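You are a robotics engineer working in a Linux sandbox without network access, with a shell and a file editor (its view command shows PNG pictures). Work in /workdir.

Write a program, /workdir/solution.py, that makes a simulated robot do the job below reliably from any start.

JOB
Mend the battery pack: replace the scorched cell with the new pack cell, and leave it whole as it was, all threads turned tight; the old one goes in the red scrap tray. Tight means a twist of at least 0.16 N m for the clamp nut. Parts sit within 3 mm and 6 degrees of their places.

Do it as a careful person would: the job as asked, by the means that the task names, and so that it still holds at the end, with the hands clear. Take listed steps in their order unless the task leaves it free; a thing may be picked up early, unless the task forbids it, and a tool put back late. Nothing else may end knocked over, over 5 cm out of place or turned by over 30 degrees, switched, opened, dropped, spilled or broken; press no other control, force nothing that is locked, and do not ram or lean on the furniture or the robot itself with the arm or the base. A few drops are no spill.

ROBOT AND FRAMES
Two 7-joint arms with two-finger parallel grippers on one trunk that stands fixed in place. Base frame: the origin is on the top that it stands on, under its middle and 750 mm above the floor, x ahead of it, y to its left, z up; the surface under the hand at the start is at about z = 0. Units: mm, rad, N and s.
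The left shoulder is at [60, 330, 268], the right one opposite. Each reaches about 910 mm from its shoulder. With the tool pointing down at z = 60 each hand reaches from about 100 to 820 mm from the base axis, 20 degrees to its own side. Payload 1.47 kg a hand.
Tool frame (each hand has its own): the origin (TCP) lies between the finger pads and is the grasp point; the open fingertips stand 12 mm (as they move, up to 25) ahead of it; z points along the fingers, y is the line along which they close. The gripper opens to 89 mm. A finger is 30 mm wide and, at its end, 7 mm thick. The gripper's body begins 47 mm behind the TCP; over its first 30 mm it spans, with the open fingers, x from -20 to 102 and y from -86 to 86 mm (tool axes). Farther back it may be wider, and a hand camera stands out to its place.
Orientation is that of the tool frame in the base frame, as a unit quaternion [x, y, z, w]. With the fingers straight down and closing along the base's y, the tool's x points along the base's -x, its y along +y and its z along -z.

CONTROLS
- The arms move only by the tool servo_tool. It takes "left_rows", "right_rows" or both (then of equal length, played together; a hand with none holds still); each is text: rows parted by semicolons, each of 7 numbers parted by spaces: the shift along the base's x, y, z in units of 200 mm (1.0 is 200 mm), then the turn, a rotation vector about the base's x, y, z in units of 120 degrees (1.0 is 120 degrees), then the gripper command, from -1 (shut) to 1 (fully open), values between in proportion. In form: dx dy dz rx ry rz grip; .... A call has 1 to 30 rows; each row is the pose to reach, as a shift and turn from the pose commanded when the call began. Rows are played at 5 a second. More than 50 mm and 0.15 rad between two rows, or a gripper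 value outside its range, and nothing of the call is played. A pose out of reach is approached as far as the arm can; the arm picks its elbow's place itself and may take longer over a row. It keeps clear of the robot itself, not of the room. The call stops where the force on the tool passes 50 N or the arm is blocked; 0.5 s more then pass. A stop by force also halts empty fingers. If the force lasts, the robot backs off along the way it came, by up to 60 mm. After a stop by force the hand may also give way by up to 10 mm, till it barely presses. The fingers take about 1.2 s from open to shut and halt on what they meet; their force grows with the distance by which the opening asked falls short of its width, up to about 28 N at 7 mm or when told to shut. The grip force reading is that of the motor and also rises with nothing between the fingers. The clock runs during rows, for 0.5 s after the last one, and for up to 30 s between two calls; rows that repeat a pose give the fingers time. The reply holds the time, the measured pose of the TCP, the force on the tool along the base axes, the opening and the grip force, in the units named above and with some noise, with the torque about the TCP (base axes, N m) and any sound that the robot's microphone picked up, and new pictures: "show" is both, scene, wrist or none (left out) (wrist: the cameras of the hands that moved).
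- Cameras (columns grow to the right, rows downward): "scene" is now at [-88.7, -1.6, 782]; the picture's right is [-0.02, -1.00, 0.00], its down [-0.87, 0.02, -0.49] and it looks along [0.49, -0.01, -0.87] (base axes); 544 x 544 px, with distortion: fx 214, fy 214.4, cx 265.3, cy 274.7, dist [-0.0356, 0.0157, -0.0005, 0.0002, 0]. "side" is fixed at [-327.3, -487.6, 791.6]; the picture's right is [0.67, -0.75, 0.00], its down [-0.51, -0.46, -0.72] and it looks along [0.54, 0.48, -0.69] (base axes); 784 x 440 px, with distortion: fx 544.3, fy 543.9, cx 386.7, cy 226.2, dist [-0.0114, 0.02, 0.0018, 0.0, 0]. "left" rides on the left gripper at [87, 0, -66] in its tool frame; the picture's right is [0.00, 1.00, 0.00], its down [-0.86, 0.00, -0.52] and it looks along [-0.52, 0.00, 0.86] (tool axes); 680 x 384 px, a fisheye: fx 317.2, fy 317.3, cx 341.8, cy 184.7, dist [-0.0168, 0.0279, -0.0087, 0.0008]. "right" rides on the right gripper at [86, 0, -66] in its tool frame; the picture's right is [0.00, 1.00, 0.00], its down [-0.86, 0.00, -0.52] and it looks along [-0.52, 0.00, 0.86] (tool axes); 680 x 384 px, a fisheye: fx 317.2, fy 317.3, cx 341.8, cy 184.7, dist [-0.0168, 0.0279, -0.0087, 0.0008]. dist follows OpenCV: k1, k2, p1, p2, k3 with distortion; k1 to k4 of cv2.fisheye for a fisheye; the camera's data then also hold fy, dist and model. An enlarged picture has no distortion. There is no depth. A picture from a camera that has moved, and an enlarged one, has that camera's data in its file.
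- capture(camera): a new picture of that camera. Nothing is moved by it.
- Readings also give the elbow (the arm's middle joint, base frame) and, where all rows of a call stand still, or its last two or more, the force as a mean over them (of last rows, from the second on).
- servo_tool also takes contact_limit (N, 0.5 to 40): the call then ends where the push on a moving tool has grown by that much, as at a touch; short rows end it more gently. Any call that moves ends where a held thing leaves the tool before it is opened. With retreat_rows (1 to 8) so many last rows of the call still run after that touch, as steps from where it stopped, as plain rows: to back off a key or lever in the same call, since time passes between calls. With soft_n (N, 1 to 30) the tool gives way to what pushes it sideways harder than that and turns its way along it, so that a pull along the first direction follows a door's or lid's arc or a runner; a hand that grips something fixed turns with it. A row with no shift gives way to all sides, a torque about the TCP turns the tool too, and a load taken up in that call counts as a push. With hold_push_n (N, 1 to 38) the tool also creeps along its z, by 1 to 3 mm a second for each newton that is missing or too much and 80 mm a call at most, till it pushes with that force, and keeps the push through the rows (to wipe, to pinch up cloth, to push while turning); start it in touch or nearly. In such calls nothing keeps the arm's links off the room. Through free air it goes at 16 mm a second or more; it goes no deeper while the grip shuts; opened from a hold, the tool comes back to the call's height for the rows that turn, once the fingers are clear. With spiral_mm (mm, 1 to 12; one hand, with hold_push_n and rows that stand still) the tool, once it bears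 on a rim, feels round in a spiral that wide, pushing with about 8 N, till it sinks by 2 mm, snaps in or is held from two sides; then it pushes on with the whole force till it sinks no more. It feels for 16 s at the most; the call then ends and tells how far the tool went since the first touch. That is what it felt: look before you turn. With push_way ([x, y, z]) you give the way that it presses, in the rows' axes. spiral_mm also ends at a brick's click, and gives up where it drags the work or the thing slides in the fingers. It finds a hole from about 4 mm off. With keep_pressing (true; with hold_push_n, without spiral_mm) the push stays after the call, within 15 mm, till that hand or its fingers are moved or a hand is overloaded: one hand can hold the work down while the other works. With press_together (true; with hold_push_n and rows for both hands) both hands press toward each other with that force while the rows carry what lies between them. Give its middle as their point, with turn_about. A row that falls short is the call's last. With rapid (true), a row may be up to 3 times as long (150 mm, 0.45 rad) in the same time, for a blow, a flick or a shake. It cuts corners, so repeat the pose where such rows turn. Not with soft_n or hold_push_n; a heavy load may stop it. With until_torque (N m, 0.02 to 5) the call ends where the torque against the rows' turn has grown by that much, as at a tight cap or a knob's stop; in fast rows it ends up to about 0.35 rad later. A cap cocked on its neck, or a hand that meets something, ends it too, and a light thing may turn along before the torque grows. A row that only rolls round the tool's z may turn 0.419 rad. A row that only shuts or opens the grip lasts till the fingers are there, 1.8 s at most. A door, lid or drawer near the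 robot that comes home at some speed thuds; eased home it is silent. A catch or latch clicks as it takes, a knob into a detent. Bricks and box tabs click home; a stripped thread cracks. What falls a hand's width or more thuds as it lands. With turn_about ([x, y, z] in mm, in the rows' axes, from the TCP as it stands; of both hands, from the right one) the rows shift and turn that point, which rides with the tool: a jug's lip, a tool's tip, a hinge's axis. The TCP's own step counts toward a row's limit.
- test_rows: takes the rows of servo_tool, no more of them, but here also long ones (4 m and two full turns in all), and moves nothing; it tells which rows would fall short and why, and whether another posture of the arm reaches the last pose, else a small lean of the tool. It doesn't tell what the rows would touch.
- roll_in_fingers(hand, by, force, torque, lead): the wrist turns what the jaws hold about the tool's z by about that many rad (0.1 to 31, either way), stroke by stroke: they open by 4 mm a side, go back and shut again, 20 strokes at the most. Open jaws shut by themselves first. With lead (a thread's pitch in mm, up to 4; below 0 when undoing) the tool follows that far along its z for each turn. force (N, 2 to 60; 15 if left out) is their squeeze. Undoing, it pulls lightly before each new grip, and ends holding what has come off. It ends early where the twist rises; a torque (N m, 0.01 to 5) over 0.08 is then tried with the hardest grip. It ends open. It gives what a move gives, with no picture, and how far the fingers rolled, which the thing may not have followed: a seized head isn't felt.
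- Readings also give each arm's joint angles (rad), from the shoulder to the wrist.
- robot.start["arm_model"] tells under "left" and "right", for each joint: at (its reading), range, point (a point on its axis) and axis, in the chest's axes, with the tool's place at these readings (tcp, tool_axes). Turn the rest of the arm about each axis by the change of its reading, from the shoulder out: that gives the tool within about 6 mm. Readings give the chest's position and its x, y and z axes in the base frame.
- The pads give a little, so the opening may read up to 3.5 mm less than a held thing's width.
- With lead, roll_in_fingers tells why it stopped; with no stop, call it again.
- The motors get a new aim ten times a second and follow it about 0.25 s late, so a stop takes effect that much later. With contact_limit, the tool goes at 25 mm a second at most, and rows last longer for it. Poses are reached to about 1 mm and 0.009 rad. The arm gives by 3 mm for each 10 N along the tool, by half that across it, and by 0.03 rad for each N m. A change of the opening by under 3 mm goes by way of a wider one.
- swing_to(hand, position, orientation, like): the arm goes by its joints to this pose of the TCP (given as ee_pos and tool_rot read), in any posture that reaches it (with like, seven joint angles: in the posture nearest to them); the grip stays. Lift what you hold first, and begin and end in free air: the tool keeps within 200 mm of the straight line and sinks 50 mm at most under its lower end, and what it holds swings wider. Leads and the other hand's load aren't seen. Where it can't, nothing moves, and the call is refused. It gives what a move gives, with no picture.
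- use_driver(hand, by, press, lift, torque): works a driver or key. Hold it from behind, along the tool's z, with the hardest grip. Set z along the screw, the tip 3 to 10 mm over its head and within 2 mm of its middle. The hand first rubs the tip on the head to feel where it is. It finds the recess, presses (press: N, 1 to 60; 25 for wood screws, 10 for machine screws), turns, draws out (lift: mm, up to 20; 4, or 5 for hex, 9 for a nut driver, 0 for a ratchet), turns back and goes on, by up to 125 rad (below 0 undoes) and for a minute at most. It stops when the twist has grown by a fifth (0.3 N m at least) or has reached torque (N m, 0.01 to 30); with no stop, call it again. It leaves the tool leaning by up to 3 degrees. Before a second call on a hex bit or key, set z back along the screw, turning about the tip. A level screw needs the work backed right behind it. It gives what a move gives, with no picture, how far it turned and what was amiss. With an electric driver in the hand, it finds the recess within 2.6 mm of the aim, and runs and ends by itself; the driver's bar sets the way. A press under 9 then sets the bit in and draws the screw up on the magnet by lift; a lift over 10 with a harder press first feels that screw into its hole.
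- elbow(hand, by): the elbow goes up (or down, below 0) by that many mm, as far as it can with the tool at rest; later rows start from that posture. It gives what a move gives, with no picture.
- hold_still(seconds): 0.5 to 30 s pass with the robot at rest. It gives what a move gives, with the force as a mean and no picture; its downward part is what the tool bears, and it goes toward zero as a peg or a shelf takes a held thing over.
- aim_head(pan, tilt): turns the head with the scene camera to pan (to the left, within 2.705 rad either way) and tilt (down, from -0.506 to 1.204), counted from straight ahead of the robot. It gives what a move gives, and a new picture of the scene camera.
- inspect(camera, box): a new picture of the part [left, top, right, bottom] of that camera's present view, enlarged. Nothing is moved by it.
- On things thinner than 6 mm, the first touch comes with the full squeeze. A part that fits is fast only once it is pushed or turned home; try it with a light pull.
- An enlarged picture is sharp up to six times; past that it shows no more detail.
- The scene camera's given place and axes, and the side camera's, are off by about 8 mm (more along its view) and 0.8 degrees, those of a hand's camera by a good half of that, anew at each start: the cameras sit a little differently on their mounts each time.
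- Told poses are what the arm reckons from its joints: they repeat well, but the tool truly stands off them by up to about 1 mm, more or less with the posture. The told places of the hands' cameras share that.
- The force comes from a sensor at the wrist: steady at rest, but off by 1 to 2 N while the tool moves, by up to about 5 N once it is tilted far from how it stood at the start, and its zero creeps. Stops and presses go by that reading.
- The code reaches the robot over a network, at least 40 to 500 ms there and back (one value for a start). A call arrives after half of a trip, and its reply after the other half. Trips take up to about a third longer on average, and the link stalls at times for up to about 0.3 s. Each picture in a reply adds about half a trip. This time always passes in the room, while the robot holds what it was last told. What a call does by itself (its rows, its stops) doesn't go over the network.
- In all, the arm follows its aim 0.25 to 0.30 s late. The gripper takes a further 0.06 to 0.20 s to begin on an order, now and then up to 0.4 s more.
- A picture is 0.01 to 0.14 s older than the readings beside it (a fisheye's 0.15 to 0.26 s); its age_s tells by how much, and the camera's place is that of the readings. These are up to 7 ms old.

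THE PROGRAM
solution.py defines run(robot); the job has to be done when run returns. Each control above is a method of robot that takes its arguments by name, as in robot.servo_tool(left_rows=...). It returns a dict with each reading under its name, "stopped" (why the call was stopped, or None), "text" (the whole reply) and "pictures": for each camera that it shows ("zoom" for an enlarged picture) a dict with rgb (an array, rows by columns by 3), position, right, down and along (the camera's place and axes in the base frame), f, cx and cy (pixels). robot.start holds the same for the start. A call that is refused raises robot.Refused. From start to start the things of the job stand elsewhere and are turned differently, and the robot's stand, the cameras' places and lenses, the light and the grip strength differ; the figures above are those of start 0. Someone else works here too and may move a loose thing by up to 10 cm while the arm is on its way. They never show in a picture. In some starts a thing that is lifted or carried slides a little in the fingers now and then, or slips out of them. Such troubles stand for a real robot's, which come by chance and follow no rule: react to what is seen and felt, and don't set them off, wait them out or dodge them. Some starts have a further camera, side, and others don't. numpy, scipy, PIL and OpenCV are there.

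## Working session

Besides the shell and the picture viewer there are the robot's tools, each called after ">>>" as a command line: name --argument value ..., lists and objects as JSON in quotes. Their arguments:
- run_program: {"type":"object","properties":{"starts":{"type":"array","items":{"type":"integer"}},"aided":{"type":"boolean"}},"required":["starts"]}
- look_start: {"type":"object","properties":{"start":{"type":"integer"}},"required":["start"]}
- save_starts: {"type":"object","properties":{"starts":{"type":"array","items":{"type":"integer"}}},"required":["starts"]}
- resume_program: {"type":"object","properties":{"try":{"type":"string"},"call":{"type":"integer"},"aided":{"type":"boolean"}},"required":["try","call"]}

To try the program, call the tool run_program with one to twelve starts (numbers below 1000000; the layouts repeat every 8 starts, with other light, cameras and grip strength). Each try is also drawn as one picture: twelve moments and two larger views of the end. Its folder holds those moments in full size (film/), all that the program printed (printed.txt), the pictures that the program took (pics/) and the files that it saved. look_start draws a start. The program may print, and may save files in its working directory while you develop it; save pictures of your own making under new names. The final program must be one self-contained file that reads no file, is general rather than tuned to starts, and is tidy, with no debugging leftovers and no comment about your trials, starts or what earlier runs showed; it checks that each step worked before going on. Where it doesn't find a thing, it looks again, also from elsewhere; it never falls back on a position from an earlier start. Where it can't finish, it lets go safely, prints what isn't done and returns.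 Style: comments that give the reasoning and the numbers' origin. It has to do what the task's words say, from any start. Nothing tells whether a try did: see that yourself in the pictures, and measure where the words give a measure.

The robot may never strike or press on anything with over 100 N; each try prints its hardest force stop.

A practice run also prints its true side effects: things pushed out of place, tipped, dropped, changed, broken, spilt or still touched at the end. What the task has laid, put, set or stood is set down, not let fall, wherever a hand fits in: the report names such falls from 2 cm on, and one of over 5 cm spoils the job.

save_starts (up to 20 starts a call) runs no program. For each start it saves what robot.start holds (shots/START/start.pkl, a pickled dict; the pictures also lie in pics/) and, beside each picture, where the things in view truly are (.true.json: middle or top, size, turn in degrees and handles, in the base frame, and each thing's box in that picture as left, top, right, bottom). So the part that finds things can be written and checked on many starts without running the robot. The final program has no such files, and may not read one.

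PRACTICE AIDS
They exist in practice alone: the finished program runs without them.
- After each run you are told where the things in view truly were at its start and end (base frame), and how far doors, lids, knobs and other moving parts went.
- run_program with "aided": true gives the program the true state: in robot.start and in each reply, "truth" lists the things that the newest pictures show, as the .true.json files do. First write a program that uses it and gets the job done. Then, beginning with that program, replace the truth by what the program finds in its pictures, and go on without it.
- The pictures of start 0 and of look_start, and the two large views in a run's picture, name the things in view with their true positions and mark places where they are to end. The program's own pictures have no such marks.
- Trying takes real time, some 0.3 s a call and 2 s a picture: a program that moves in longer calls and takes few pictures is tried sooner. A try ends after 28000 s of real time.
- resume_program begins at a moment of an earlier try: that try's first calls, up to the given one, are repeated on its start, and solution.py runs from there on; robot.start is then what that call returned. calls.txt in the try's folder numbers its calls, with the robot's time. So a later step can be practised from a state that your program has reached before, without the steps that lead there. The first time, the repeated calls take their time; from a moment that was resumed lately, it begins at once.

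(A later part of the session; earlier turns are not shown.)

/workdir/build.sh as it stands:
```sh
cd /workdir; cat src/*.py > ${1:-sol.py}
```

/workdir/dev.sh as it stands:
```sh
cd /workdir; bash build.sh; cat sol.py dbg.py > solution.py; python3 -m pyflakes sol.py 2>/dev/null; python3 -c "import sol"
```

```bash
cd /workdir && cat src/c_arm.py
```

```text
# -------------------------------------------------------------------- moving

FINGERTIP = 25.0                        # nearly shut fingers end this far ahead of the TCP
FINGER_HALF = 15.0                      # half a finger's width
ROLL_RANGE = 168 * DEG                  # of the wrist, either way from the arm's bearing


class Stance(namedtuple('Stance', 'x y z heading lean opening')):
    """A pose of the hand, and the gap between its fingers.

    `heading` is where the camera stands out to. A `lean` below 0 tilts the wrist
    that way too, about the line along which the fingers close.
    """

    @property
    def point(self):
        return np.array(self[:3])

    def raised(self, by):
        return self._replace(z=self.z + by)


def attitude(stances):
    heading, lean = np.asarray(stances).T[3:5]
    return Rotation.from_euler('ZXY', np.transpose([heading, np.full_like(lean, np.pi), lean]))


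# How a thing sits in the fingers: its place in the tool frame, its heading less
# the hand's, and the lean of the hand at which it is level.
Hold = namedtuple('Hold', 'offset twist lean')


class Arm:
    def __init__(self, robot, side):
        self.robot, self.side = robot, side
        self.shoulder = np.array([60.0, 330.0 if side == 'left' else -330.0, 268.0])
        # Straight ahead of the shoulder and higher than all that stands on the table.
        self.rest = Stance(330.0, self.shoulder[1], 400.0, 0.0, 0.0, 60.0)
        # The pack's heading is to the left. Over it, each hand points away from its shoulder.
        self.plain_twist = np.pi if side == 'left' else 0.0
        self.fix = np.zeros(6)          # see View
        self.load = self.hold = None
        self.read(robot.start, 0.0)
        self.aim, self.aim_turn = self.stance, self.turn
        self.idle_force = self.idle_twist = 0.0

    def read(self, reply, heading):
        def reading(name):
            return reply.get(f'{self.side}_{name}')

        self.turn = Rotation.from_quat(reading('tool_rot'))
        x, y, z = self.turn.as_matrix().T
        heading += wrap(np.arctan2(y[0], -y[1]) - heading)
        self.stance = Stance(*reading('ee_pos'), heading, np.arctan2(x[2], -z[2]), reading('gripper_width'))
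        self.force = (reading('mean force') or reading('force'))[2]
        self.twist = reading('torque')[2]
        # Left to itself, the elbow creeps round the shoulder until a joint is at its end.
        self.wound_up = abs(reading('joint angles')[0]) > 2 or abs(reading('joint angles')[2]) > 1.5

    def bearing(self, place):
        return np.arctan2(place[1] - self.shoulder[1], place[0] - self.shoulder[0])

    def easiest(self, heading, place, period=2 * np.pi):
        """Of the headings that do the same, the one with the least roll of the wrist."""
        return self.bearing(place) + wrap(heading - self.bearing(place), period)

    def lift_to_reach(self, stances, margin):
        """How much higher each stance has to be for the arm to take it.

        By the arm's model the wrist lies 247 mm behind the TCP and 76 mm off the
        tool's axis. The elbow lets it come 155 to 580 mm from the shoulder.
        """
        axis = attitude(stances).apply(UP)
        flange = stances[:, :3] - 247 * axis - self.shoulder
        outward = flange * [1, 1, 0]
        outward -= axis * np.sum(outward * axis, 1, keepdims=True)
        wrist = flange - 76 * outward / np.linalg.norm(outward, axis=1, keepdims=True)
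        spare = (155 + margin) ** 2 - wrist[:, 0] ** 2 - wrist[:, 1] ** 2
        lift = np.where(spare > 0, np.sqrt(np.abs(spare)) - wrist[:, 2], -np.inf)
        overwound = np.abs(stances[:, 3] - self.bearing(stances.T)) > ROLL_RANGE
        return np.where(overwound | (np.linalg.norm(wrist, axis=1) > 580), 9999, lift)

    def body(self, stances):
        """Points on the underside of the hand, and of its load unless it is open, for each stance."""
        load = None if stances[:, 5].all() else self.load
        gap = (load.shape.width if load else stances[:, 5].max()) / 2
        # From the fingertips back: x from and to, y from and to (both ways), z.
        boxes = [(-15, 15, gap, gap + 9, FINGERTIP), (-15, 15, gap, gap + 13, 8), (-15, 15, gap, gap + 24, -21),
                 (-25, 25, 0, 52 + 0.8 * gap, -42), (73, 109, 0, 22, -67),
                 *((-55, 55, 0, 55, z) for z in (-85, -190, -290))]
        points = np.array([(x, side * y, z) for x0, x1, y0, y1, z in boxes for x in np.linspace(x0, x1, 3)
                           for y in np.linspace(y0, y1, 3) for side in (-1, 1)])
        if load:
            foot = load.shape.outline()[0][::3] - load.height * UP
            level = attitude(Stance(0, 0, 0, -self.hold.twist, self.hold.lean, 0))
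            points = np.vstack([points, self.hold.offset + level.inv().apply(foot)])
        return stances[:, None, :3] + points @ attitude(stances).inv().as_matrix()

    def unwind(self):
        """Brings the arm to rest in a posture with the elbow up and the wrist mid-range."""
        self.move(self.aim._replace(z=max(self.aim.z, self.rest.z)), strict=False)
        self.read(self.robot.swing_to(hand=self.side, position=list(self.rest[:3]),
                                      orientation=attitude(self.rest).as_quat().tolist(),
                                      like=[0, -0.8, 0, 2.3, 0, 1.5, 0]), 0.0)
        self.aim, self.aim_turn = self.stance._replace(opening=self.aim.opening), self.turn

    def move(self, *ways, step=35, pause=0, strict=True, **options):
        """Goes straight from stance to stance. Tells whether a limit in `options` ended it."""
        rows, last = [], np.array(self.aim)
        for way in map(np.array, ways):
            shift, turn = np.linalg.norm((way - last)[:3]), np.hypot(*(way - last)[3:5])
            # A row may turn by 0.15 rad, or by 0.419 if it only rolls the hand.
            rolls = bool(rows) and shift < 1 and way[4] == last[4] == 0
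            count = int(max(shift / step, turn / (0.4 if rolls else 0.13))) + 1
            rows += [Stance(*row[:5], 0 if self.load else way[5]) for row in np.linspace(last, way, count + 1)[1:]]
            last = way
        rows += rows[-1:] * pause
        for first in range(0, len(rows), 30):
            stopped, miss = self.play(rows[first:first + 30], options)
            if stopped and options:
                return True
            if stopped or (miss > 8 and strict):
                raise Misfit(f'the {self.side} arm did not get where it was sent')
        return False

    def as_rows(self, stances):
        """The stances as the robot takes them: shifts and turns from its present aim."""
        def numbers(row):
            turn = (attitude(row) * self.aim_turn.inv()).as_rotvec()
            if abs(turn[2] - (row.heading - self.aim.heading)) > np.pi:
                turn *= 1 - 2 * np.pi / np.linalg.norm(turn)
            return [*(row.point - self.aim.point) / 200, *turn / (120 * DEG), np.clip(row.opening / 44.5 - 1, -1, 1)]

        return {f'{self.side}_rows': ';'.join(' '.join(f'{n:.5f}' for n in numbers(row)) for row in stances)}

    def reaches(self, stances):
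        """Asks the robot, which also knows how near the hand may come to its own column."""
        return 'fall short' not in self.robot.test_rows(**self.as_rows(stances))['text']

    def play(self, rows, options):
        reply = self.robot.servo_tool(**self.as_rows(rows), **options)
        end = rows[-1]
        self.read(reply, (rows[0].heading + end.heading) / 2 if reply['stopped'] else end.heading)
        # A turn counts by what it does to the end of a plate.
        miss = max(np.linalg.norm(self.stance.point - end.point), 75 * (self.turn * attitude(end).inv()).magnitude())
        self.aim, self.aim_turn = end, attitude(end)
        if reply['stopped'] or miss > 2.5:
            self.forget_aim()
        if self.load and self.stance.opening < max(self.load.shape.width - 6, 3):
            self.load.pose, lost, self.load = self.load_pose(), self.load, None
            raise Lost(lost, 'slipped out of the fingers')
        return reply['stopped'], miss

    def forget_aim(self):
        """Rows count from the robot's aim; after a stop that is where the hand stands."""
        self.aim, self.aim_turn = self.stance._replace(opening=self.aim.opening), self.turn

    def settle(self, stance):
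        """Takes a stance in free air as exactly as the arm can, and notes the sensor's zero."""
        self.move(stance, pause=2)
        if np.linalg.norm(self.stance.point - stance.point) > 0.6:
            self.forget_aim()
            self.move(stance, pause=2)
        self.idle_force, self.idle_twist = self.force, self.twist

    def feel(self, stance, force=3, step=3):
        """Goes slowly towards a stance; tells whether the hand met something."""
        return self.move(stance, step=step, contact_limit=force)

    def press(self, force, **options):
        """Lets the hand sink until it bears down with that force."""
        self.move(self.aim, pause=8, strict=False, hold_push_n=force, push_way=[0, 0, -1], **options)
        self.forget_aim()

    def lift_out(self, height, pull):
        """Lifts what is gripped, unless that takes more than `pull`: the pack tips at 4 N and lifts at 6 to 9."""
        start = self.aim
        for rise in (2, 5, height):
            self.move(start.raised(rise), step=8, pause=3, strict=False)
            if self.idle_force - self.force > pull:
                self.move(start, step=4, strict=False)
                return False
        return True

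    def set_opening(self, opening):
        self.move(self.aim._replace(opening=opening))

    def grasp(self, thing):
        self.set_opening(0)
        # The pads give by up to 3.5 mm, and the lid is 4 mm thinner in its middle.
        if not -5 < self.stance.opening - thing.shape.width < 3:
            raise Misfit(f'the fingers did not close on the {thing.name}')
        self.take_over(thing)

    def take_over(self, thing):
        self.load, thing.in_pack = thing, False
        if thing.round:
            thing.pose[3] = self.aim.heading
        self.note_hold(thing.pose)

    def release(self):
        thing, self.load.pose, self.load = self.load, self.load_pose(), None
        self.set_opening(thing.shape.width + 8)

    def note_hold(self, pose):
        twist = 0.0 if self.load.round else wrap(pose[3] - self.stance.heading)
        lean = self.aim.lean + pose[4] * np.cos(pose[3] - self.stance.heading)
        self.hold = Hold(self.turn.inv().apply(pose[:3] - self.stance.point), twist, lean)

    def load_pose(self):
        offset, twist, lean = self.hold
        return np.array([*self.stance.point + self.turn.apply(offset),
                         self.stance.heading + twist, (lean - self.aim.lean) * np.cos(twist), 0])

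    def stance_for(self, pose):
        """The stance that brings the load, level, to this pose."""
        stance = Stance(0, 0, 0, self.easiest(pose[3] - self.hold.twist, pose), self.hold.lean, 0)
        return Stance(*pose[:3] - attitude(stance).apply(self.hold.offset), *stance[3:])

    def look(self):
        return View(self.robot.capture(camera=self.side)['pictures'][self.side], self.fix)

    def zoom(self, view, thing, pose):
        """An enlarged view of the thing, which is sharper than the wide one."""
        ring = 1.1 * thing.shape.outline()[0] + 12 * thing.shape.outline()[1]
        pixels = view.project(turn_of(pose).apply(np.vstack([ring, ring - thing.height * UP])) + pose[:3])
        frame = np.array(view.rgb.shape[1::-1])
        size = np.clip(np.ptp(pixels, axis=0).max(), 120, frame.min())
        corner = np.clip((pixels.min(0) + pixels.max(0) - size) / 2, 0, frame - size)
        reply = self.robot.inspect(camera=self.side, box=[int(v) for v in (*corner, *corner + size)])
        return View(reply['pictures']['zoom'], self.fix, view.white)
```

```bash
cd /workdir && cat src/b_sight.py
```

```text
# -------------------------------------------------------------------- seeing

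# Hue (degrees), saturation and value of each colour, once the picture is scaled
# so that the table is white with value 1. Hue hardly changes with the light.
# The board's green is glossy and nearly washed out where it mirrors the arm.
COLOURS = {'red': ((-15, 13), (0.4, 1), (0.08, 9)),
           'orange': ((15, 55), (0.35, 1), (0.15, 9)),
           'green': ((105, 170), (0.08, 1), (0.05, 9)),
           'blue': ((205, 235), (0.45, 1), (0.15, 9)),
           'pale': ((-60, 300), (0, 0.3), (0.15, 9)),
           'table': ((-60, 300), (0, 0.2), (0.42, 9))}
SEEN = 0.35                             # share of an outline that must lie on edges; chance gives up to 0.25
SURE = 0.6                              # what merely resembles the thing stays under this share


class View:
    """A picture and the camera that took it.

    `fix` is how the camera truly sits on its mount: a turn and a shift in its
    own axes. `white` is taken from the picture unless it is given.
    """

    def __init__(self, picture, fix=np.zeros(6), white=None):
        self.lens = picture
        rgb = picture['rgb'].astype(np.float32)
        self.white = self.white_of(rgb) if white is None else white
        self.rgb = cv2.GaussianBlur(rgb / self.white, (0, 0), 0.7)
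        self.hsv = cv2.cvtColor(self.rgb, cv2.COLOR_RGB2HSV)
        self.hsv[..., 0] = (self.hsv[..., 0] + 60) % 360 - 60
        self.masks = {}
        self.correct(fix)

    @staticmethod
    def white_of(rgb):
        """The table, the leaflet and the arms are the palest things in any wide view."""
        pixels = rgb[::3, ::3].reshape(-1, 3)
        pixels = pixels[pixels.max(1) < 250]
        paleness = pixels.min(1)
        low, high = np.percentile(paleness, [75, 95])
        return np.maximum(np.median(pixels[(paleness >= low) & (paleness <= high)], 0), 1)

    def correct(self, fix):
        told = np.array([self.lens[k] for k in ('right', 'down', 'along')], float).T
        self.axes = told @ Rotation.from_rotvec(fix[:3]).as_matrix()
        self.origin = np.array(self.lens['position']) + told @ fix[3:]

    def project(self, points):
        lens = self.lens
        q = (points - self.origin) @ self.axes
        xy = q[..., :2] / np.maximum(q[..., 2:], 1e-3)
        r = np.maximum(np.linalg.norm(xy, axis=-1, keepdims=True), 1e-9)
        if lens.get('model') == 'fisheye':
            t = np.arctan(r)
            xy = xy * t / r * np.polyval([*lens['dist'][::-1], 1], t * t)
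        elif lens.get('dist') is not None:
            xy = xy * (1 + lens['dist'][0] * r ** 2 + lens['dist'][1] * r ** 4)
        return xy * [lens['f'], lens.get('fy', lens['f'])] + [lens['cx'], lens['cy']]

    def mask(self, colour):
        """How far each pixel has the colour. Sheen and shade leave dark and light a matter of degree."""
        if colour not in self.masks:
            if colour in COLOURS:
                low, high = np.array(COLOURS[colour]).T
                mask = ((self.hsv >= low) & (self.hsv <= high)).all(-1)
            else:
                dark = np.clip(-np.log(self.hsv[..., 2] / 1.3 + 1e-6) / 2, 0, 1.2)
                mask = dark if colour == 'dark' else 1 - dark
            self.masks[colour] = mask.astype(np.float32)
        return self.masks[colour]

    @staticmethod
    def read(image, pixels, outside=0.0):
        pixels = np.clip(pixels, -9, 9999).astype(np.float32)
        return cv2.remap(image, pixels, None, cv2.INTER_LINEAR, borderValue=[outside] * 3)

    def from_above(self, colour, centre, z, span, step, outside=0.0):
        """Where the level z shows that colour: a map by (x, y) round `centre`, and its places."""
        ticks = np.arange(-round(span / step), round(span / step) + 1) * step
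        places = np.stack(np.meshgrid(centre[0] + ticks, centre[1] + ticks, z, indexing='ij'), -1)[:, :, 0]
        return self.read(self.mask(colour), self.project(places), outside), places

    def share(self, colour, centre, radius):
        """How much of a level square round that point shows the colour."""
        return float(self.from_above(colour, centre, centre[2], radius, radius / 6)[0].mean())

    def paleness(self, centre, radius):
        """The mean of the weakest colour channel over such a square: 1 for white."""
        places = self.from_above('pale', centre, centre[2], radius, radius / 6)[1]
        return float(self.read(self.rgb, self.project(places)).min(-1).mean())


def rough_poses(view, thing, centre, z, span, count=3):
    """The likeliest level poses of a thing with its top at z, within `span` of `centre`."""
    step = 1.0 if thing.shape.width < 20 and thing.round else 2.0
    size = int((thing.shape.length / 2 + 16) / step)
    x, y = np.mgrid[-size:size + 1, -size:size + 1] * step
    maps = [view.from_above(p.colour, centre, z + p.z, span + size * step, step) for p in thing.patches]
    headings = [0.0] if thing.round else np.arange(0, 180, 4) * DEG
    scores = []
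    for heading in headings:
        c, s = np.cos(heading), np.sin(heading)
        score = 0
        for patch, (colour_map, _) in zip(thing.patches, maps):
            d = patch.shape.distance(c * x + s * y, c * y - s * x)
            has, lacks = ((d > low) & (d <= high) for low, high in (patch.has, patch.lacks))
            score += cv2.filter2D(colour_map, -1, has / has.sum() - lacks / lacks.sum())
        scores.append(score[size:-size, size:-size] / len(maps))
    scores, places = np.array(scores), maps[0][1][size:-size, size:-size]
    poses = []
    while len(poses) < count and scores.max() > 0.3:
        k, i, j = np.unravel_index(scores.argmax(), scores.shape)
        poses.append(np.array([*places[i, j, :2], z, headings[k], 0, 0]))
        scores[:, np.linalg.norm(places - places[i, j], axis=-1) < thing.shape.length / 2 + 12] = 0
    return poses


def shows_feet(view, pose):
    """Whether the lid lies face down: the inner wall of its far foot then shows as a band across it."""
    turn = turn_of(pose)
    far = -np.sign(turn.inv().apply(view.origin - pose[:3])[0])
    shades = np.array([np.mean([view.share('dark', pose[:3] + turn.apply([far * x, y, 0]), 0.7)
                                for y in (-13, -10, -7, 7, 10, 13)]) for x in range(42, 61)])
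    before, after = shades[4:-4] - shades[:-8], shades[4:-4] - shades[8:]
    # The edge of a shadow differs from one side only. 0.05 is a tenth in brightness.
    return bool(np.any((before * after > 0) & (np.minimum(abs(before), abs(after)) > 0.05)))


def turn_of(pose):
    return Rotation.from_euler('ZYX', pose[3:6])


class Outline:
    """The rims of a thing as points that can be matched with a picture's edges."""

    def __init__(self, rims):
        parts = [(rim, *rim.shape.outline()) for rim in rims]
        self.points = np.vstack([points + [rim.x, 0, rim.z] for rim, points, _ in parts])
        self.normals = np.vstack([normals for _, _, normals in parts])
        self.walls = np.concatenate([[rim.wall] * len(points) for rim, points, _ in parts])
        self.colours = np.concatenate([[rim.colour] * len(points) for rim, points, _ in parts])
        self.barrel = rims[0].barrel

    def match(self, view, pose, reach):
        """Looks across the outline, `reach` mm either way, for the edge of the face.

        Returns the matched points (in the thing's frame), their edges in the
        picture, and the edges' normals in mm per pixel.
        """
        turn = turn_of(pose)
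        # Where a wall faces the camera, the colour ends at its foot.
        eye = turn.inv().apply(view.origin - pose[:3])
        facing = np.sum((eye - self.points) * self.normals, 1) > 0
        local = self.points - np.outer(self.walls * facing, UP)
        if self.barrel:
            # A cylinder is as wide from every side. Its ends arch towards the camera, or away if they face it.
            x, y, z = local.T
            arched = np.c_[x, y, np.sqrt(np.abs(z ** 2 - y ** 2)) * np.where(x * eye[0] > x * x, -1, 1)]
            local = Rotation.from_euler('x', np.arctan2(-eye[1], eye[2])).apply(arched) + np.outer(z, UP)
        world = turn.apply(local) + pose[:3]
        pixels = view.project(world)
        tangent = view.project(world + 0.1 * turn.apply(np.cross(UP, self.normals))) - pixels
        normal = tangent[:, ::-1] * [-1, 1] / (np.linalg.norm(tangent, axis=1, keepdims=True) + 1e-12)
        normal *= np.sign(np.sum(normal * (view.project(world + turn.apply(self.normals)) - pixels), 1))[:, None]
        scale = view.lens['f'] / np.linalg.norm(world - view.origin, axis=1)

        offsets = np.outer(np.maximum(reach * scale, 3.5), np.linspace(-1, 1, 33))
        lines = pixels[:, None] + offsets[..., None] * normal[:, None]
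        # The root evens out the contrast of lit and shaded edges.
        profile = np.sqrt(view.read(view.rgb, lines))
        slope = np.linalg.norm(profile[:, 4:] - profile[:, :-4], axis=-1)
        aside = (np.maximum(scale, 2.5)[:, None] * normal)[:, None]
        ends = np.zeros(offsets.shape, bool)
        for colour in set(self.colours):
            own = self.colours == colour
            within, beyond = (view.read(view.mask(colour), (lines + side * aside)[own]) for side in (-1, 1))
            ends[own] = (within > 0.3) & (beyond < within - 0.08)
        # Stacked parts give edges close together: the face's own is the first clear one from within.
        middle = slope[:, 1:-1]
        peaks = (middle >= slope[:, :-2]) & (middle > slope[:, 2:]) & ends[:, 3:-3]
        peaks &= middle > np.maximum(0.45 * np.where(peaks, middle, 0).max(1, keepdims=True), 0.015)
        rows, k = np.arange(len(local)), peaks.argmax(1)
        before, top, after = (slope[rows, k + i] for i in range(3))
        between = (before - after) / np.minimum(2 * (before - 2 * top + after), -1e-9)
        edges = pixels + normal * (offsets[rows, k + 3] + between * offsets[:, 17])[:, None]
        seen = ((lines >= 0) & (lines <= np.array(view.rgb.shape[1::-1]) - 1)).all((1, 2))
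        good = seen & peaks.any(1)
        return local[good], edges[good], (normal / scale[:, None])[good]


def adjust(sightings, guess, spread, reaches=(6, 4, 2.5, 1.5, 1.5)):
    """Changes the numbers in `guess` until the outlines lie on the pictures' edges.

    `sightings(numbers)` lists (view, outline, pose); `spread` is how far each
    number may be off, 0 if it is known. Returns the numbers and the share of the
    outlines that then has an edge within 0.5 mm (or within 0.7 pixels).
    """
    numbers, spread = np.array(guess, float), np.array(spread, float)
    free = np.flatnonzero(spread)
    for reach in reaches:
        matches = [outline.match(view, pose, reach) for view, outline, pose in sightings(numbers)]

        def misfit(values):
            return np.concatenate([
                np.sum((view.project(turn_of(pose).apply(local) + pose[:3]) - edges) * normals, 1)
                for (view, _, pose), (local, edges, normals) in zip(sightings(values), matches)])

        error = misfit(numbers)
        slopes = np.array([misfit(numbers + 1e-3 * spread * np.eye(len(spread))[i]) - error for i in free]).T * 1e3
        strayed, change = (numbers - guess)[free] / spread[free], np.zeros(len(free))
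        # Least squares in which stray edges count less and less. Neighbouring
        # points err together, so each counts as if it were good to 0.7 mm only.
        for tolerance in reach / np.array([2, 4, 8]):
            weight = 2 / (1 + ((error + slopes @ change) / tolerance) ** 2)
            change = -np.linalg.solve((slopes.T * weight) @ slopes + np.eye(len(free)),
                                      (slopes.T * weight) @ error + strayed)
        numbers[free] += change * spread[free]
    pixel = np.concatenate([np.linalg.norm(normals, axis=1) for _, _, normals in matches])
    close = np.abs(misfit(numbers)) < np.maximum(0.5, 0.7 * pixel)
    return numbers, close.sum() / sum(len(outline.points) for _, outline, _ in sightings(numbers))


def fit_pose(view, rims, guess, spread, **options):
    outline = Outline(rims)
    return adjust(lambda pose: [(view, outline, pose)], guess, spread, **options)


def best_fit(view, rims, guesses, spread, **options):
    """The pose that fits best from any of the guesses, and how well it fits."""
    return max((fit_pose(view, rims, guess, spread, **options) for guess in guesses), key=lambda fit: fit[1])


def mounting(views, poses, outline, z):
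    """The camera's fix by which its views of one thing at height z agree.

    `poses` are what each view shows by itself. Returns the thing's true pose,
    the fix, and how well the two fit the views.
    """
    def pixels(view, pose):
        return view.project(turn_of(pose).apply(outline.points) + pose[:3]).ravel()

    def sightings(numbers):
        for view in views:
            view.correct(numbers[6:])
        return [(view, outline, numbers[:6]) for view in views]

    def misfit(change):
        expected = [pixels(view, pose) for view, _, pose in sightings(guess + change * spread)]
        return np.r_[0.2 * (np.concatenate(expected) - seen), change]

    seen = np.concatenate([pixels(view, pose) for view, pose in zip(views, poses)])
    guess = np.r_[at(poses[-1], z), poses[-1][3], np.zeros(8)]
    spread = np.array([10, 10, 0, 0.1, 0, 0] + [0.008] * 3 + [4] * 3)
    guess = guess + least_squares(misfit, np.zeros(12)).x * spread
    numbers, quality = adjust(sightings, guess, spread, reaches=(2, 1.5, 1.5))
    return numbers[:6], numbers[6:], quality
```

```bash
cd /workdir && cp -r src src_bak46 && bash dev.sh && wc -l solution.py && cat dbg.py && cat lg.sh
```

```text
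1594 solution.py


# ---- development log (not part of the program)
import time as _time, sys as _sys, pickle as _pickle
np.set_printoptions(precision=1,suppress=True,linewidth=220)
_LOG=open('log.txt','w');_N=[0,0.0];_TRUTH={}
def _log(*a): _LOG.write(' '.join(' '.join(str(x).split()) for x in (_N[0],'t%.0f'%_N[1],*a))+'\n');_LOG.flush()
_print=print
def print(*a): _log('##',*a);(a[0]=='Done:' and 'tighten' not in a[1]) or _print(_N[0],*[x if 'Traceback' in x or 'File' in x else x[:110] for x in a])
def _p(p): return np.r_[p[:3],np.array(p[3:5])/DEG]
class _Robot:
    def __init__(s,r): s.r=r;s.start=r.start;s.Refused=r.Refused
    def __getattr__(s,k):
        def f(**kw):
            r=getattr(s.r,k)(**kw);_N[0]+=1;_N[1]=r.get('time',_N[1])
            if r.get('truth'): _TRUTH['t']=r['truth']
            side=kw.get('hand') or ('left' if 'left_rows' in kw else 'right' if 'right_rows' in kw else None)
            st=[];fr=_sys._getframe(1)
            while fr and fr.f_code.co_name not in('persist','run'): st.append(fr.f_code.co_name);fr=fr.f_back
            st='/'.join(x for x in st[::-1] if x not in('play','move'))
            if side and k!='test_rows': _log(st,side[0],np.array(r[side+'_ee_pos']),'f',np.array(r.get(side+'_mean force') or r[side+'_force']),'tq',r[side+'_torque'][2],'w',r[side+'_gripper_width'],'g',r[side+'_grasp_force'],'q',np.array(r[side+'_joint angles']),(r['stopped'] or '')[:110],[l for l in r['text'].split('\n') if not l.startswith(('left','right','chest','head','time','stopped'))] or '')
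            else: _log(st,k+(' '+r['text'][:110] if k=='test_rows' else ''))
            return r
        return f
_NAMES={'lid':'pack lid','bus bar':'copper bus bar','left nut':'clamp nut','right nut':'clamp nut','new cell':'pack cell','spacer':'cell spacer','red tray':'red scrap tray'}
def _err(thing,pose):
    ts=[t for t in _TRUTH.get('t',[]) if t['name']==_NAMES.get(thing.name,thing.name)]
    if not ts: return ''
    c=lambda t:np.array([*t.get('centre',t.get('top'))[:2],t.get('foot_top_z',[0,26])[1]])
    t=min(ts,key=lambda t:np.linalg.norm(c(t)-pose[:3]));return 'ERR %s %.1f tilt %s'%(pose[:3]-c(t),0 if thing.round else wrap(pose[3]-t['yaw']*DEG,np.pi)/DEG,t.get('tilt'))
_Q=[]
def _wrap(owner,name,after):
    old=owner[name] if isinstance(owner,dict) else getattr(owner,name)
    def new(*a,**k):
        r=old(*a,**k);after(r,*a);return r
    owner.__setitem__(name,new) if isinstance(owner,dict) else setattr(owner,name,new)
def _qs():
    s=' '.join('%.2f'%q for q in (_Q if len(_Q)<9 else _Q[:1]+[max(_Q[1:])]+_Q[-3:]));_Q.clear();return s
_wrap(globals(),'fit_pose',lambda r,*a:_Q.append(r[1]))
_wrap(globals(),'mounting',lambda r,*a:_log('  MOUNT',_p(r[0]),r[1][:3]/DEG,r[1][3:],'q %.2f'%r[2],_qs(),'FIX',r[1].round(5).tolist()))
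_wrap(Job,'sight',lambda r,s,t,*a:_log('  SIGHT',t.name,r and _p(t.pose),_qs(),r and _err(t,t.pose)))
_wrap(Job,'measure_hold',lambda r,s:_log('  HOLD',s.arm.load.name,s.arm.hold.offset,np.array(s.arm.hold[1:])/DEG,_qs(),_err(s.arm.load,s.arm.load_pose())))
_mh=Job.measure_hold
def _mh2(s):
    a=s.arm;p=a.load_pose();t=a.load;r=_mh(s);_log('  PRIOR',t.name,_err(t,p));return r
Job.measure_hold=_mh2
_wrap(Job,'touch',lambda r,s,t,*a:_log('  TOUCH',t.name,'%.1f'%r))
_wrap(Job,'calibrate',lambda r,s:_log('  LEAFLET',s.room.drawing+[70.5,100]))
_wrap(Room,'route',lambda r,*a:r and apart(r[0],r[-1])>40 and _log('  ROUTE',*[_p(x).round() for x in r[:3]]))
_run=run
def run(robot):
    try: _run(_Robot(robot))
    except Exception:
        import traceback;print(traceback.format_exc()[-1500:])
# lg.sh dir [from] [to] : condensed log
awk -v a=${2:-0} -v b=${3:-9999} '$1>=a && $1<=b' $1/log.txt | sed 's/ q \[[^]]*\]//; s/: the force on the tool changed.*/ touch/; s/new\///g' | grep -v "capture$\|inspect$" | cut -c1-200
```

>>> run_program --starts '[70,71,72,73,74,75,76,77]'

```text
start 70: the program ran to its end; ended at 1233 s after 653 calls; force stops 0; side effects: none; picture: runs/046_start70/film.png
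truly, at the start (base frame, mm): battery pack base middle [131.0, 42.0, 59.0], turned -96.0 degrees; pack cell middle [135.0, 80.0, 42.0], turned -96.0 degrees; pack cell middle [132.0, 55.0, 42.0], turned -96.0 degrees; pack cell middle [224.0, 338.0, 37.0], turned -88.0 degrees; pack cell middle [127.0, 3.0, 42.0], turned -96.0 degrees; cell spacer middle [131.0, 42.0, 60.0], turned -96.0 degrees; copper bus bar middle [131.0, 42.0, 78.0], turned -96.0 degrees; pressure pad middle [131.0, 42.0, 85.0], turned -96.0 degrees; protection board middle [131.0, 42.0, 94.0], turned -96.0 degrees; pack lid middle [131.0, 42.0, 102.0], turned -96.0 degrees; clamp nut middle [137.0, 105.0, 114.0], turned -96.0 degrees; clamp nut middle [124.0, -22.0, 114.0], turned -96.0 degrees; scorched cell middle [129.0, 29.0, 42.0], turned -96.0 degrees; red scrap tray top [200.0, -299.0, 4.0], turned -116.0 degrees; dust blower middle [328.0, 335.0, 56.0], turned -85.0 degrees; leaflet middle [318.0, 15.0, 133.0], turned -90.0 degrees
truly, at the end (base frame, mm): battery pack base middle [129.0, 49.0, 59.0], turned -96.0 degrees; pack cell middle [133.0, 88.0, 42.0], turned -96.0 degrees; pack cell middle [130.0, 62.0, 42.0], turned -96.0 degrees; pack cell middle [128.0, 36.0, 42.0], turned -49.0 degrees; pack cell middle [125.0, 11.0, 42.0], turned -96.0 degrees; cell spacer middle [129.0, 49.0, 60.0], turned -96.0 degrees; copper bus bar middle [129.0, 49.0, 78.0], turned -96.0 degrees; pressure pad middle [129.0, 49.0, 85.0], turned -96.0 degrees; protection board middle [129.0, 49.0, 94.0], turned -96.0 degrees; pack lid middle [129.0, 49.0, 102.0], turned -96.0 degrees; clamp nut middle [136.0, 113.0, 114.0], turned -34.0 degrees; clamp nut middle [122.0, -14.0, 114.0], turned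 83.0 degrees; scorched cell middle [199.0, -300.0, 37.0], turned -167.0 degrees; red scrap tray top [200.0, -299.0, 4.0], turned -116.0 degrees; dust blower middle [328.0, 335.0, 56.0], turned -85.0 degrees; leaflet middle [547.0, 445.0, 133.0], turned -90.0 degrees
319 Trying again: the pressure pad has been moved
650 Done: tightening the nuts

start 71: the program ran to its end; ended at 1192 s after 664 calls; force stops 0; side effects: none; picture: runs/046_start71/film.png
truly, at the start (base frame, mm): battery pack base middle [125.0, 14.0, 59.0], turned -82.0 degrees; pack cell middle [120.0, 53.0, 42.0], turned -82.0 degrees; pack cell middle [123.0, 27.0, 42.0], turned -82.0 degrees; pack cell middle [170.0, 324.0, 37.0], turned -109.0 degrees; pack cell middle [130.0, -25.0, 42.0], turned -82.0 degrees; cell spacer middle [125.0, 14.0, 60.0], turned -82.0 degrees; copper bus bar middle [125.0, 14.0, 78.0], turned -82.0 degrees; pressure pad middle [125.0, 14.0, 85.0], turned -82.0 degrees; protection board middle [125.0, 14.0, 94.0], turned -82.0 degrees; pack lid middle [125.0, 14.0, 102.0], turned -82.0 degrees; clamp nut middle [117.0, 77.0, 114.0], turned -82.0 degrees; clamp nut middle [133.0, -50.0, 114.0], turned -82.0 degrees; scorched cell middle [127.0, 1.0, 42.0], turned -82.0 degrees; red scrap tray top [223.0, -371.0, 4.0], turned -105.0 degrees; leaflet middle [318.0, 15.0, 133.0], turned -90.0 degrees; folded t-shirt middle [540.0, 98.0, 31.0], turned 1.0 degrees
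truly, at the end (base frame, mm): battery pack base middle [123.0, 23.0, 59.0], turned -82.0 degrees; pack cell middle [117.0, 62.0, 42.0], turned -82.0 degrees; pack cell middle [121.0, 36.0, 42.0], turned -82.0 degrees; pack cell middle [124.0, 10.0, 42.0], turned -178.0 degrees; pack cell middle [128.0, -15.0, 42.0], turned -82.0 degrees; cell spacer middle [123.0, 23.0, 60.0], turned -82.0 degrees; pressure pad middle [123.0, 23.0, 85.0], turned -82.0 degrees; protection board middle [123.0, 23.0, 94.0], turned -82.0 degrees; pack lid middle [122.0, 23.0, 102.0], turned -83.0 degrees; clamp nut middle [114.0, 86.0, 114.0], turned -1.0 degrees; clamp nut middle [131.0, -41.0, 114.0], turned 110.0 degrees; scorched cell middle [221.0, -371.0, 37.0], turned 167.0 degrees; red scrap tray top [223.0, -371.0, 4.0], turned -105.0 degrees; dust blower middle [328.0, 335.0, 56.0], turned -85.0 degrees; leaflet middle [547.0, 445.0, 133.0], turned -90.0 degrees; scrap tray middle [223.0, -371.0, 13.0], turned -105.0 degrees
164 Trying again: the protection board slipped out of the fingers
661 Done: tightening the nuts

start 72: the program ran to its end; ended at 1348 s after 633 calls; force stops 0; side effects: none; picture: runs/046_start72/film.png
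truly, at the start (base frame, mm): battery pack base middle [125.0, 43.0, 59.0], turned -83.0 degrees; pack cell middle [121.0, 81.0, 42.0], turned -83.0 degrees; pack cell middle [124.0, 56.0, 42.0], turned -83.0 degrees; pack cell middle [221.0, 313.0, 37.0], turned -66.0 degrees; pack cell middle [130.0, 4.0, 42.0], turned -83.0 degrees; cell spacer middle [125.0, 43.0, 60.0], turned -83.0 degrees; copper bus bar middle [125.0, 43.0, 78.0], turned -83.0 degrees; pressure pad middle [125.0, 43.0, 85.0], turned -83.0 degrees; protection board middle [125.0, 43.0, 94.0], turned -83.0 degrees; pack lid middle [125.0, 43.0, 102.0], turned -83.0 degrees; clamp nut middle [118.0, 106.0, 114.0], turned -83.0 degrees; clamp nut middle [133.0, -21.0, 114.0], turned -83.0 degrees; scorched cell middle [127.0, 30.0, 42.0], turned -83.0 degrees; red scrap tray top [200.0, -357.0, 4.0], turned -75.0 degrees; dust blower middle [328.0, 335.0, 56.0], turned -85.0 degrees; leaflet middle [319.0, 2.0, 133.0], turned -90.0 degrees
truly, at the end (base frame, mm): battery pack base middle [126.0, 43.0, 59.0], turned -84.0 degrees; pack cell middle [122.0, 82.0, 42.0], turned -84.0 degrees; pack cell middle [124.0, 56.0, 42.0], turned -84.0 degrees; pack cell middle [128.0, 30.0, 42.0], turned -4.0 degrees; pack cell middle [130.0, 4.0, 42.0], turned -84.0 degrees; cell spacer middle [126.0, 43.0, 60.0], turned -84.0 degrees; copper bus bar middle [126.0, 43.0, 78.0], turned -84.0 degrees; pressure pad middle [126.0, 43.0, 85.0], turned -84.0 degrees; protection board middle [126.0, 43.0, 94.0], turned -84.0 degrees; pack lid middle [126.0, 43.0, 102.0], turned -84.0 degrees; clamp nut middle [119.0, 107.0, 114.0], turned 10.0 degrees; clamp nut middle [133.0, -21.0, 114.0], turned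 100.0 degrees; scorched cell middle [200.0, -357.0, 37.0], turned 170.0 degrees; red scrap tray top [200.0, -357.0, 4.0], turned -75.0 degrees; dust blower middle [328.0, 335.0, 56.0], turned -85.0 degrees; leaflet middle [547.0, 445.0, 133.0], turned -90.0 degrees
630 Done: tightening the nuts

start 73: the program ran to its end; ended at 1350 s after 626 calls; force stops 0; side effects: none; picture: runs/046_start73/film.png
truly, at the start (base frame, mm): battery pack base middle [131.0, 45.0, 59.0], turned -83.0 degrees; pack cell middle [126.0, 83.0, 42.0], turned -83.0 degrees; pack cell middle [129.0, 58.0, 42.0], turned -83.0 degrees; pack cell middle [170.0, 326.0, 37.0], turned -86.0 degrees; pack cell middle [136.0, 6.0, 42.0], turned -83.0 degrees; cell spacer middle [131.0, 45.0, 60.0], turned -83.0 degrees; copper bus bar middle [131.0, 45.0, 78.0], turned -83.0 degrees; pressure pad middle [131.0, 45.0, 85.0], turned -83.0 degrees; protection board middle [131.0, 45.0, 94.0], turned -83.0 degrees; pack lid middle [131.0, 45.0, 102.0], turned -83.0 degrees; clamp nut middle [123.0, 108.0, 114.0], turned -83.0 degrees; clamp nut middle [139.0, -19.0, 114.0], turned -83.0 degrees; scorched cell middle [132.0, 32.0, 42.0], turned -83.0 degrees; red scrap tray top [189.0, -347.0, 4.0], turned -124.0 degrees; leaflet middle [318.0, 15.0, 133.0], turned -90.0 degrees; dust blower middle [328.0, 335.0, 56.0], turned -85.0 degrees
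truly, at the end (base frame, mm): battery pack base middle [133.0, 47.0, 59.0], turned -82.0 degrees; pack cell middle [127.0, 85.0, 42.0], turned -82.0 degrees; pack cell middle [131.0, 60.0, 42.0], turned -81.0 degrees; pack cell middle [135.0, 34.0, 42.0], turned -166.0 degrees; pack cell middle [138.0, 8.0, 42.0], turned -82.0 degrees; cell spacer middle [133.0, 47.0, 60.0], turned -82.0 degrees; copper bus bar middle [132.0, 47.0, 78.0], turned -82.0 degrees; pressure pad middle [132.0, 47.0, 85.0], turned -82.0 degrees; protection board middle [132.0, 47.0, 94.0], turned -82.0 degrees; pack lid middle [132.0, 47.0, 102.0], turned -82.0 degrees; clamp nut middle [123.0, 110.0, 114.0], turned -18.0 degrees; clamp nut middle [142.0, -17.0, 114.0], turned 88.0 degrees; scorched cell middle [188.0, -347.0, 37.0], turned 173.0 degrees; red scrap tray top [189.0, -347.0, 4.0], turned -124.0 degrees; dust blower middle [328.0, 335.0, 56.0], turned -85.0 degrees; leaflet middle [547.0, 445.0, 133.0], turned -90.0 degrees
623 Done: tightening the nuts

start 74: the program ran to its end; ended at 1275 s after 597 calls; force stops 0; side effects: none; picture: runs/046_start74/film.png
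truly, at the start (base frame, mm): battery pack base middle [139.0, 31.0, 59.0], turned -95.0 degrees; pack cell middle [142.0, 70.0, 42.0], turned -95.0 degrees; pack cell middle [140.0, 44.0, 42.0], turned -95.0 degrees; pack cell middle [200.0, 304.0, 37.0], turned -57.0 degrees; pack cell middle [135.0, -8.0, 42.0], turned -95.0 degrees; cell spacer middle [139.0, 31.0, 60.0], turned -95.0 degrees; copper bus bar middle [139.0, 31.0, 78.0], turned -95.0 degrees; pressure pad middle [139.0, 31.0, 85.0], turned -95.0 degrees; protection board middle [139.0, 31.0, 94.0], turned -95.0 degrees; pack lid middle [139.0, 31.0, 102.0], turned -95.0 degrees; clamp nut middle [145.0, 95.0, 114.0], turned -95.0 degrees; clamp nut middle [133.0, -33.0, 114.0], turned -95.0 degrees; scorched cell middle [137.0, 18.0, 42.0], turned -95.0 degrees; red scrap tray top [210.0, -330.0, 4.0], turned -106.0 degrees; dust blower middle [328.0, 335.0, 56.0], turned -85.0 degrees; leaflet middle [318.0, 15.0, 133.0], turned -90.0 degrees
truly, at the end (base frame, mm): battery pack base middle [137.0, 34.0, 59.0], turned -95.0 degrees; pack cell middle [140.0, 73.0, 42.0], turned -95.0 degrees; pack cell middle [138.0, 47.0, 42.0], turned -95.0 degrees; pack cell middle [135.0, 21.0, 42.0], turned -135.0 degrees; pack cell middle [133.0, -5.0, 42.0], turned -95.0 degrees; cell spacer middle [137.0, 34.0, 60.0], turned -95.0 degrees; copper bus bar middle [137.0, 34.0, 78.0], turned -95.0 degrees; pressure pad middle [137.0, 34.0, 85.0], turned -95.0 degrees; protection board middle [137.0, 34.0, 94.0], turned -95.0 degrees; pack lid middle [136.0, 34.0, 102.0], turned -95.0 degrees; clamp nut middle [142.0, 98.0, 114.0], turned 0.0 degrees; clamp nut middle [131.0, -30.0, 114.0], turned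 70.0 degrees; scorched cell middle [211.0, -330.0, 37.0], turned -180.0 degrees; red scrap tray top [210.0, -330.0, 4.0], turned -106.0 degrees; dust blower middle [328.0, 335.0, 56.0], turned -85.0 degrees; leaflet middle [547.0, 445.0, 133.0], turned -90.0 degrees
594 Done: tightening the nuts

start 75: the program ran to its end; ended at 1241 s after 609 calls; force stops 0; side effects: none; picture: runs/046_start75/film.png
truly, at the start (base frame, mm): battery pack base middle [108.0, -10.0, 59.0], turned -89.0 degrees; pack cell middle [107.0, 29.0, 42.0], turned -89.0 degrees; pack cell middle [108.0, 3.0, 42.0], turned -89.0 degrees; pack cell middle [201.0, 337.0, 37.0], turned -112.0 degrees; pack cell middle [109.0, -49.0, 42.0], turned -89.0 degrees; cell spacer middle [108.0, -10.0, 60.0], turned -89.0 degrees; copper bus bar middle [108.0, -10.0, 78.0], turned -89.0 degrees; pressure pad middle [108.0, -10.0, 85.0], turned -89.0 degrees; protection board middle [108.0, -10.0, 94.0], turned -89.0 degrees; pack lid middle [108.0, -10.0, 102.0], turned -89.0 degrees; clamp nut middle [106.0, 54.0, 114.0], turned -89.0 degrees; clamp nut middle [110.0, -74.0, 114.0], turned -89.0 degrees; scorched cell middle [108.0, -23.0, 42.0], turned -89.0 degrees; red scrap tray top [204.0, -347.0, 4.0], turned -64.0 degrees; leaflet middle [301.0, -9.0, 133.0], turned -89.0 degrees; dust blower middle [328.0, 335.0, 56.0], turned -85.0 degrees
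truly, at the end (base frame, mm): battery pack base middle [108.0, -7.0, 59.0], turned -89.0 degrees; pack cell middle [107.0, 32.0, 43.0], turned -89.0 degrees; pack cell middle [108.0, 6.0, 43.0], turned -89.0 degrees; pack cell middle [108.0, -21.0, 43.0], turned -168.0 degrees; pack cell middle [109.0, -46.0, 42.0], turned -89.0 degrees; cell spacer middle [108.0, -7.0, 60.0], turned -89.0 degrees; pressure pad middle [108.0, -7.0, 85.0], turned -89.0 degrees; protection board middle [108.0, -7.0, 95.0], turned -89.0 degrees; pack lid middle [108.0, -7.0, 102.0], turned -89.0 degrees; clamp nut middle [107.0, 57.0, 115.0], turned 152.0 degrees; clamp nut middle [109.0, -71.0, 114.0], turned -61.0 degrees; scorched cell middle [204.0, -348.0, 37.0], turned 173.0 degrees; red scrap tray top [204.0, -347.0, 4.0], turned -64.0 degrees; dust blower middle [328.0, 335.0, 56.0], turned -85.0 degrees; leaflet middle [547.0, 445.0, 133.0], turned -90.0 degrees; scrap tray middle [204.0, -347.0, 13.0], turned -64.0 degrees
472 Trying again: the left nut does not slip over its post
606 Done: tightening the nuts

start 76: the program ran to its end; ended at 1393 s after 614 calls; force stops 0; side effects: none; picture: runs/046_start76/film.png
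truly, at the start (base frame, mm): battery pack base middle [136.0, 47.0, 59.0], turned -99.0 degrees; pack cell middle [142.0, 86.0, 42.0], turned -99.0 degrees; pack cell middle [138.0, 60.0, 42.0], turned -99.0 degrees; pack cell middle [219.0, 300.0, 37.0], turned -82.0 degrees; pack cell middle [130.0, 9.0, 42.0], turned -99.0 degrees; cell spacer middle [136.0, 47.0, 60.0], turned -99.0 degrees; copper bus bar middle [136.0, 47.0, 78.0], turned -99.0 degrees; pressure pad middle [136.0, 47.0, 85.0], turned -99.0 degrees; protection board middle [136.0, 47.0, 94.0], turned -99.0 degrees; pack lid middle [136.0, 47.0, 102.0], turned -99.0 degrees; clamp nut middle [146.0, 110.0, 114.0], turned -99.0 degrees; clamp nut middle [126.0, -16.0, 114.0], turned -99.0 degrees; scorched cell middle [134.0, 34.0, 42.0], turned -99.0 degrees; red scrap tray top [183.0, -311.0, 4.0], turned -97.0 degrees; leaflet middle [318.0, 15.0, 133.0], turned -90.0 degrees; dust blower middle [328.0, 335.0, 56.0], turned -85.0 degrees
truly, at the end (base frame, mm): battery pack base middle [135.0, 51.0, 59.0], turned -99.0 degrees; pack cell middle [141.0, 90.0, 42.0], turned -98.0 degrees; pack cell middle [137.0, 64.0, 42.0], turned -98.0 degrees; pack cell middle [134.0, 38.0, 42.0], turned -31.0 degrees; pack cell middle [129.0, 13.0, 42.0], turned -98.0 degrees; cell spacer middle [136.0, 51.0, 60.0], turned -99.0 degrees; copper bus bar middle [135.0, 51.0, 78.0], turned -99.0 degrees; pressure pad middle [135.0, 51.0, 85.0], turned -99.0 degrees; protection board middle [135.0, 51.0, 94.0], turned -99.0 degrees; pack lid middle [135.0, 51.0, 102.0], turned -99.0 degrees; clamp nut middle [145.0, 114.0, 114.0], turned -6.0 degrees; clamp nut middle [126.0, -12.0, 114.0], turned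 101.0 degrees; scorched cell middle [182.0, -311.0, 37.0], turned -171.0 degrees; red scrap tray top [183.0, -311.0, 4.0], turned -97.0 degrees; dust blower middle [328.0, 335.0, 56.0], turned -85.0 degrees; leaflet middle [547.0, 445.0, 133.0], turned -90.0 degrees
611 Done: tightening the nuts

start 77: the program ran to its end; ended at 718 s after 386 calls; force stops 0; side effects: none; picture: runs/046_start77/film.png
truly, at the start (base frame, mm): battery pack base middle [143.0, 35.0, 59.0], turned -93.0 degrees; pack cell middle [145.0, 74.0, 42.0], turned -93.0 degrees; pack cell middle [144.0, 48.0, 42.0], turned -93.0 degrees; pack cell middle [225.0, 306.0, 37.0], turned -77.0 degrees; pack cell middle [141.0, -4.0, 42.0], turned -93.0 degrees; cell spacer middle [143.0, 35.0, 60.0], turned -93.0 degrees; copper bus bar middle [143.0, 35.0, 78.0], turned -93.0 degrees; pressure pad middle [143.0, 35.0, 85.0], turned -93.0 degrees; protection board middle [143.0, 35.0, 94.0], turned -93.0 degrees; pack lid middle [143.0, 35.0, 102.0], turned -93.0 degrees; clamp nut middle [146.0, 99.0, 114.0], turned -93.0 degrees; clamp nut middle [140.0, -29.0, 114.0], turned -93.0 degrees; scorched cell middle [143.0, 22.0, 42.0], turned -93.0 degrees; red scrap tray top [225.0, -331.0, 4.0], turned -59.0 degrees; dust blower middle [328.0, 335.0, 56.0], turned -85.0 degrees; leaflet middle [318.0, 15.0, 133.0], turned -90.0 degrees
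truly, at the end (base frame, mm): battery pack base middle [140.0, 33.0, 59.0], turned -91.0 degrees; pack cell middle [141.0, 72.0, 43.0], turned -90.0 degrees; pack cell middle [140.0, 46.0, 43.0], turned -90.0 degrees; pack cell middle [140.0, 20.0, 43.0], turned -13.0 degrees; pack cell middle [139.0, -6.0, 43.0], turned -90.0 degrees; cell spacer middle [140.0, 33.0, 60.0], turned -91.0 degrees; pressure pad middle [140.0, 33.0, 85.0], turned -90.0 degrees; protection board middle [140.0, 32.0, 95.0], turned -91.0 degrees; pack lid middle [571.0, -602.0, 5.0], turned 85.0 degrees; clamp nut middle [228.0, -511.0, 8.0], turned 77.0 degrees; clamp nut middle [290.0, -272.0, 8.0], turned -74.0 degrees; scorched cell middle [226.0, -332.0, 37.0], turned 180.0 degrees; red scrap tray top [225.0, -331.0, 4.0], turned -59.0 degrees; dust blower middle [328.0, 335.0, 56.0], turned -85.0 degrees; leaflet middle [547.0, 445.0, 133.0], turned -90.0 degrees; scrap tray middle [225.0, -331.0, 13.0], turned -59.0 degrees
375 Trying again: the lid has been moved
377 Trying again: there is no way for the right hand
379 Trying again: there is no way for the right hand
381 Trying again: there is no way for the right hand
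383 Trying again: there is no way for the right hand
383 Giving up: it did not work in 5 attempts
383 Not done: fitting the lid; screwing on the right nut; screwing on the left nut; tightening the nuts
```

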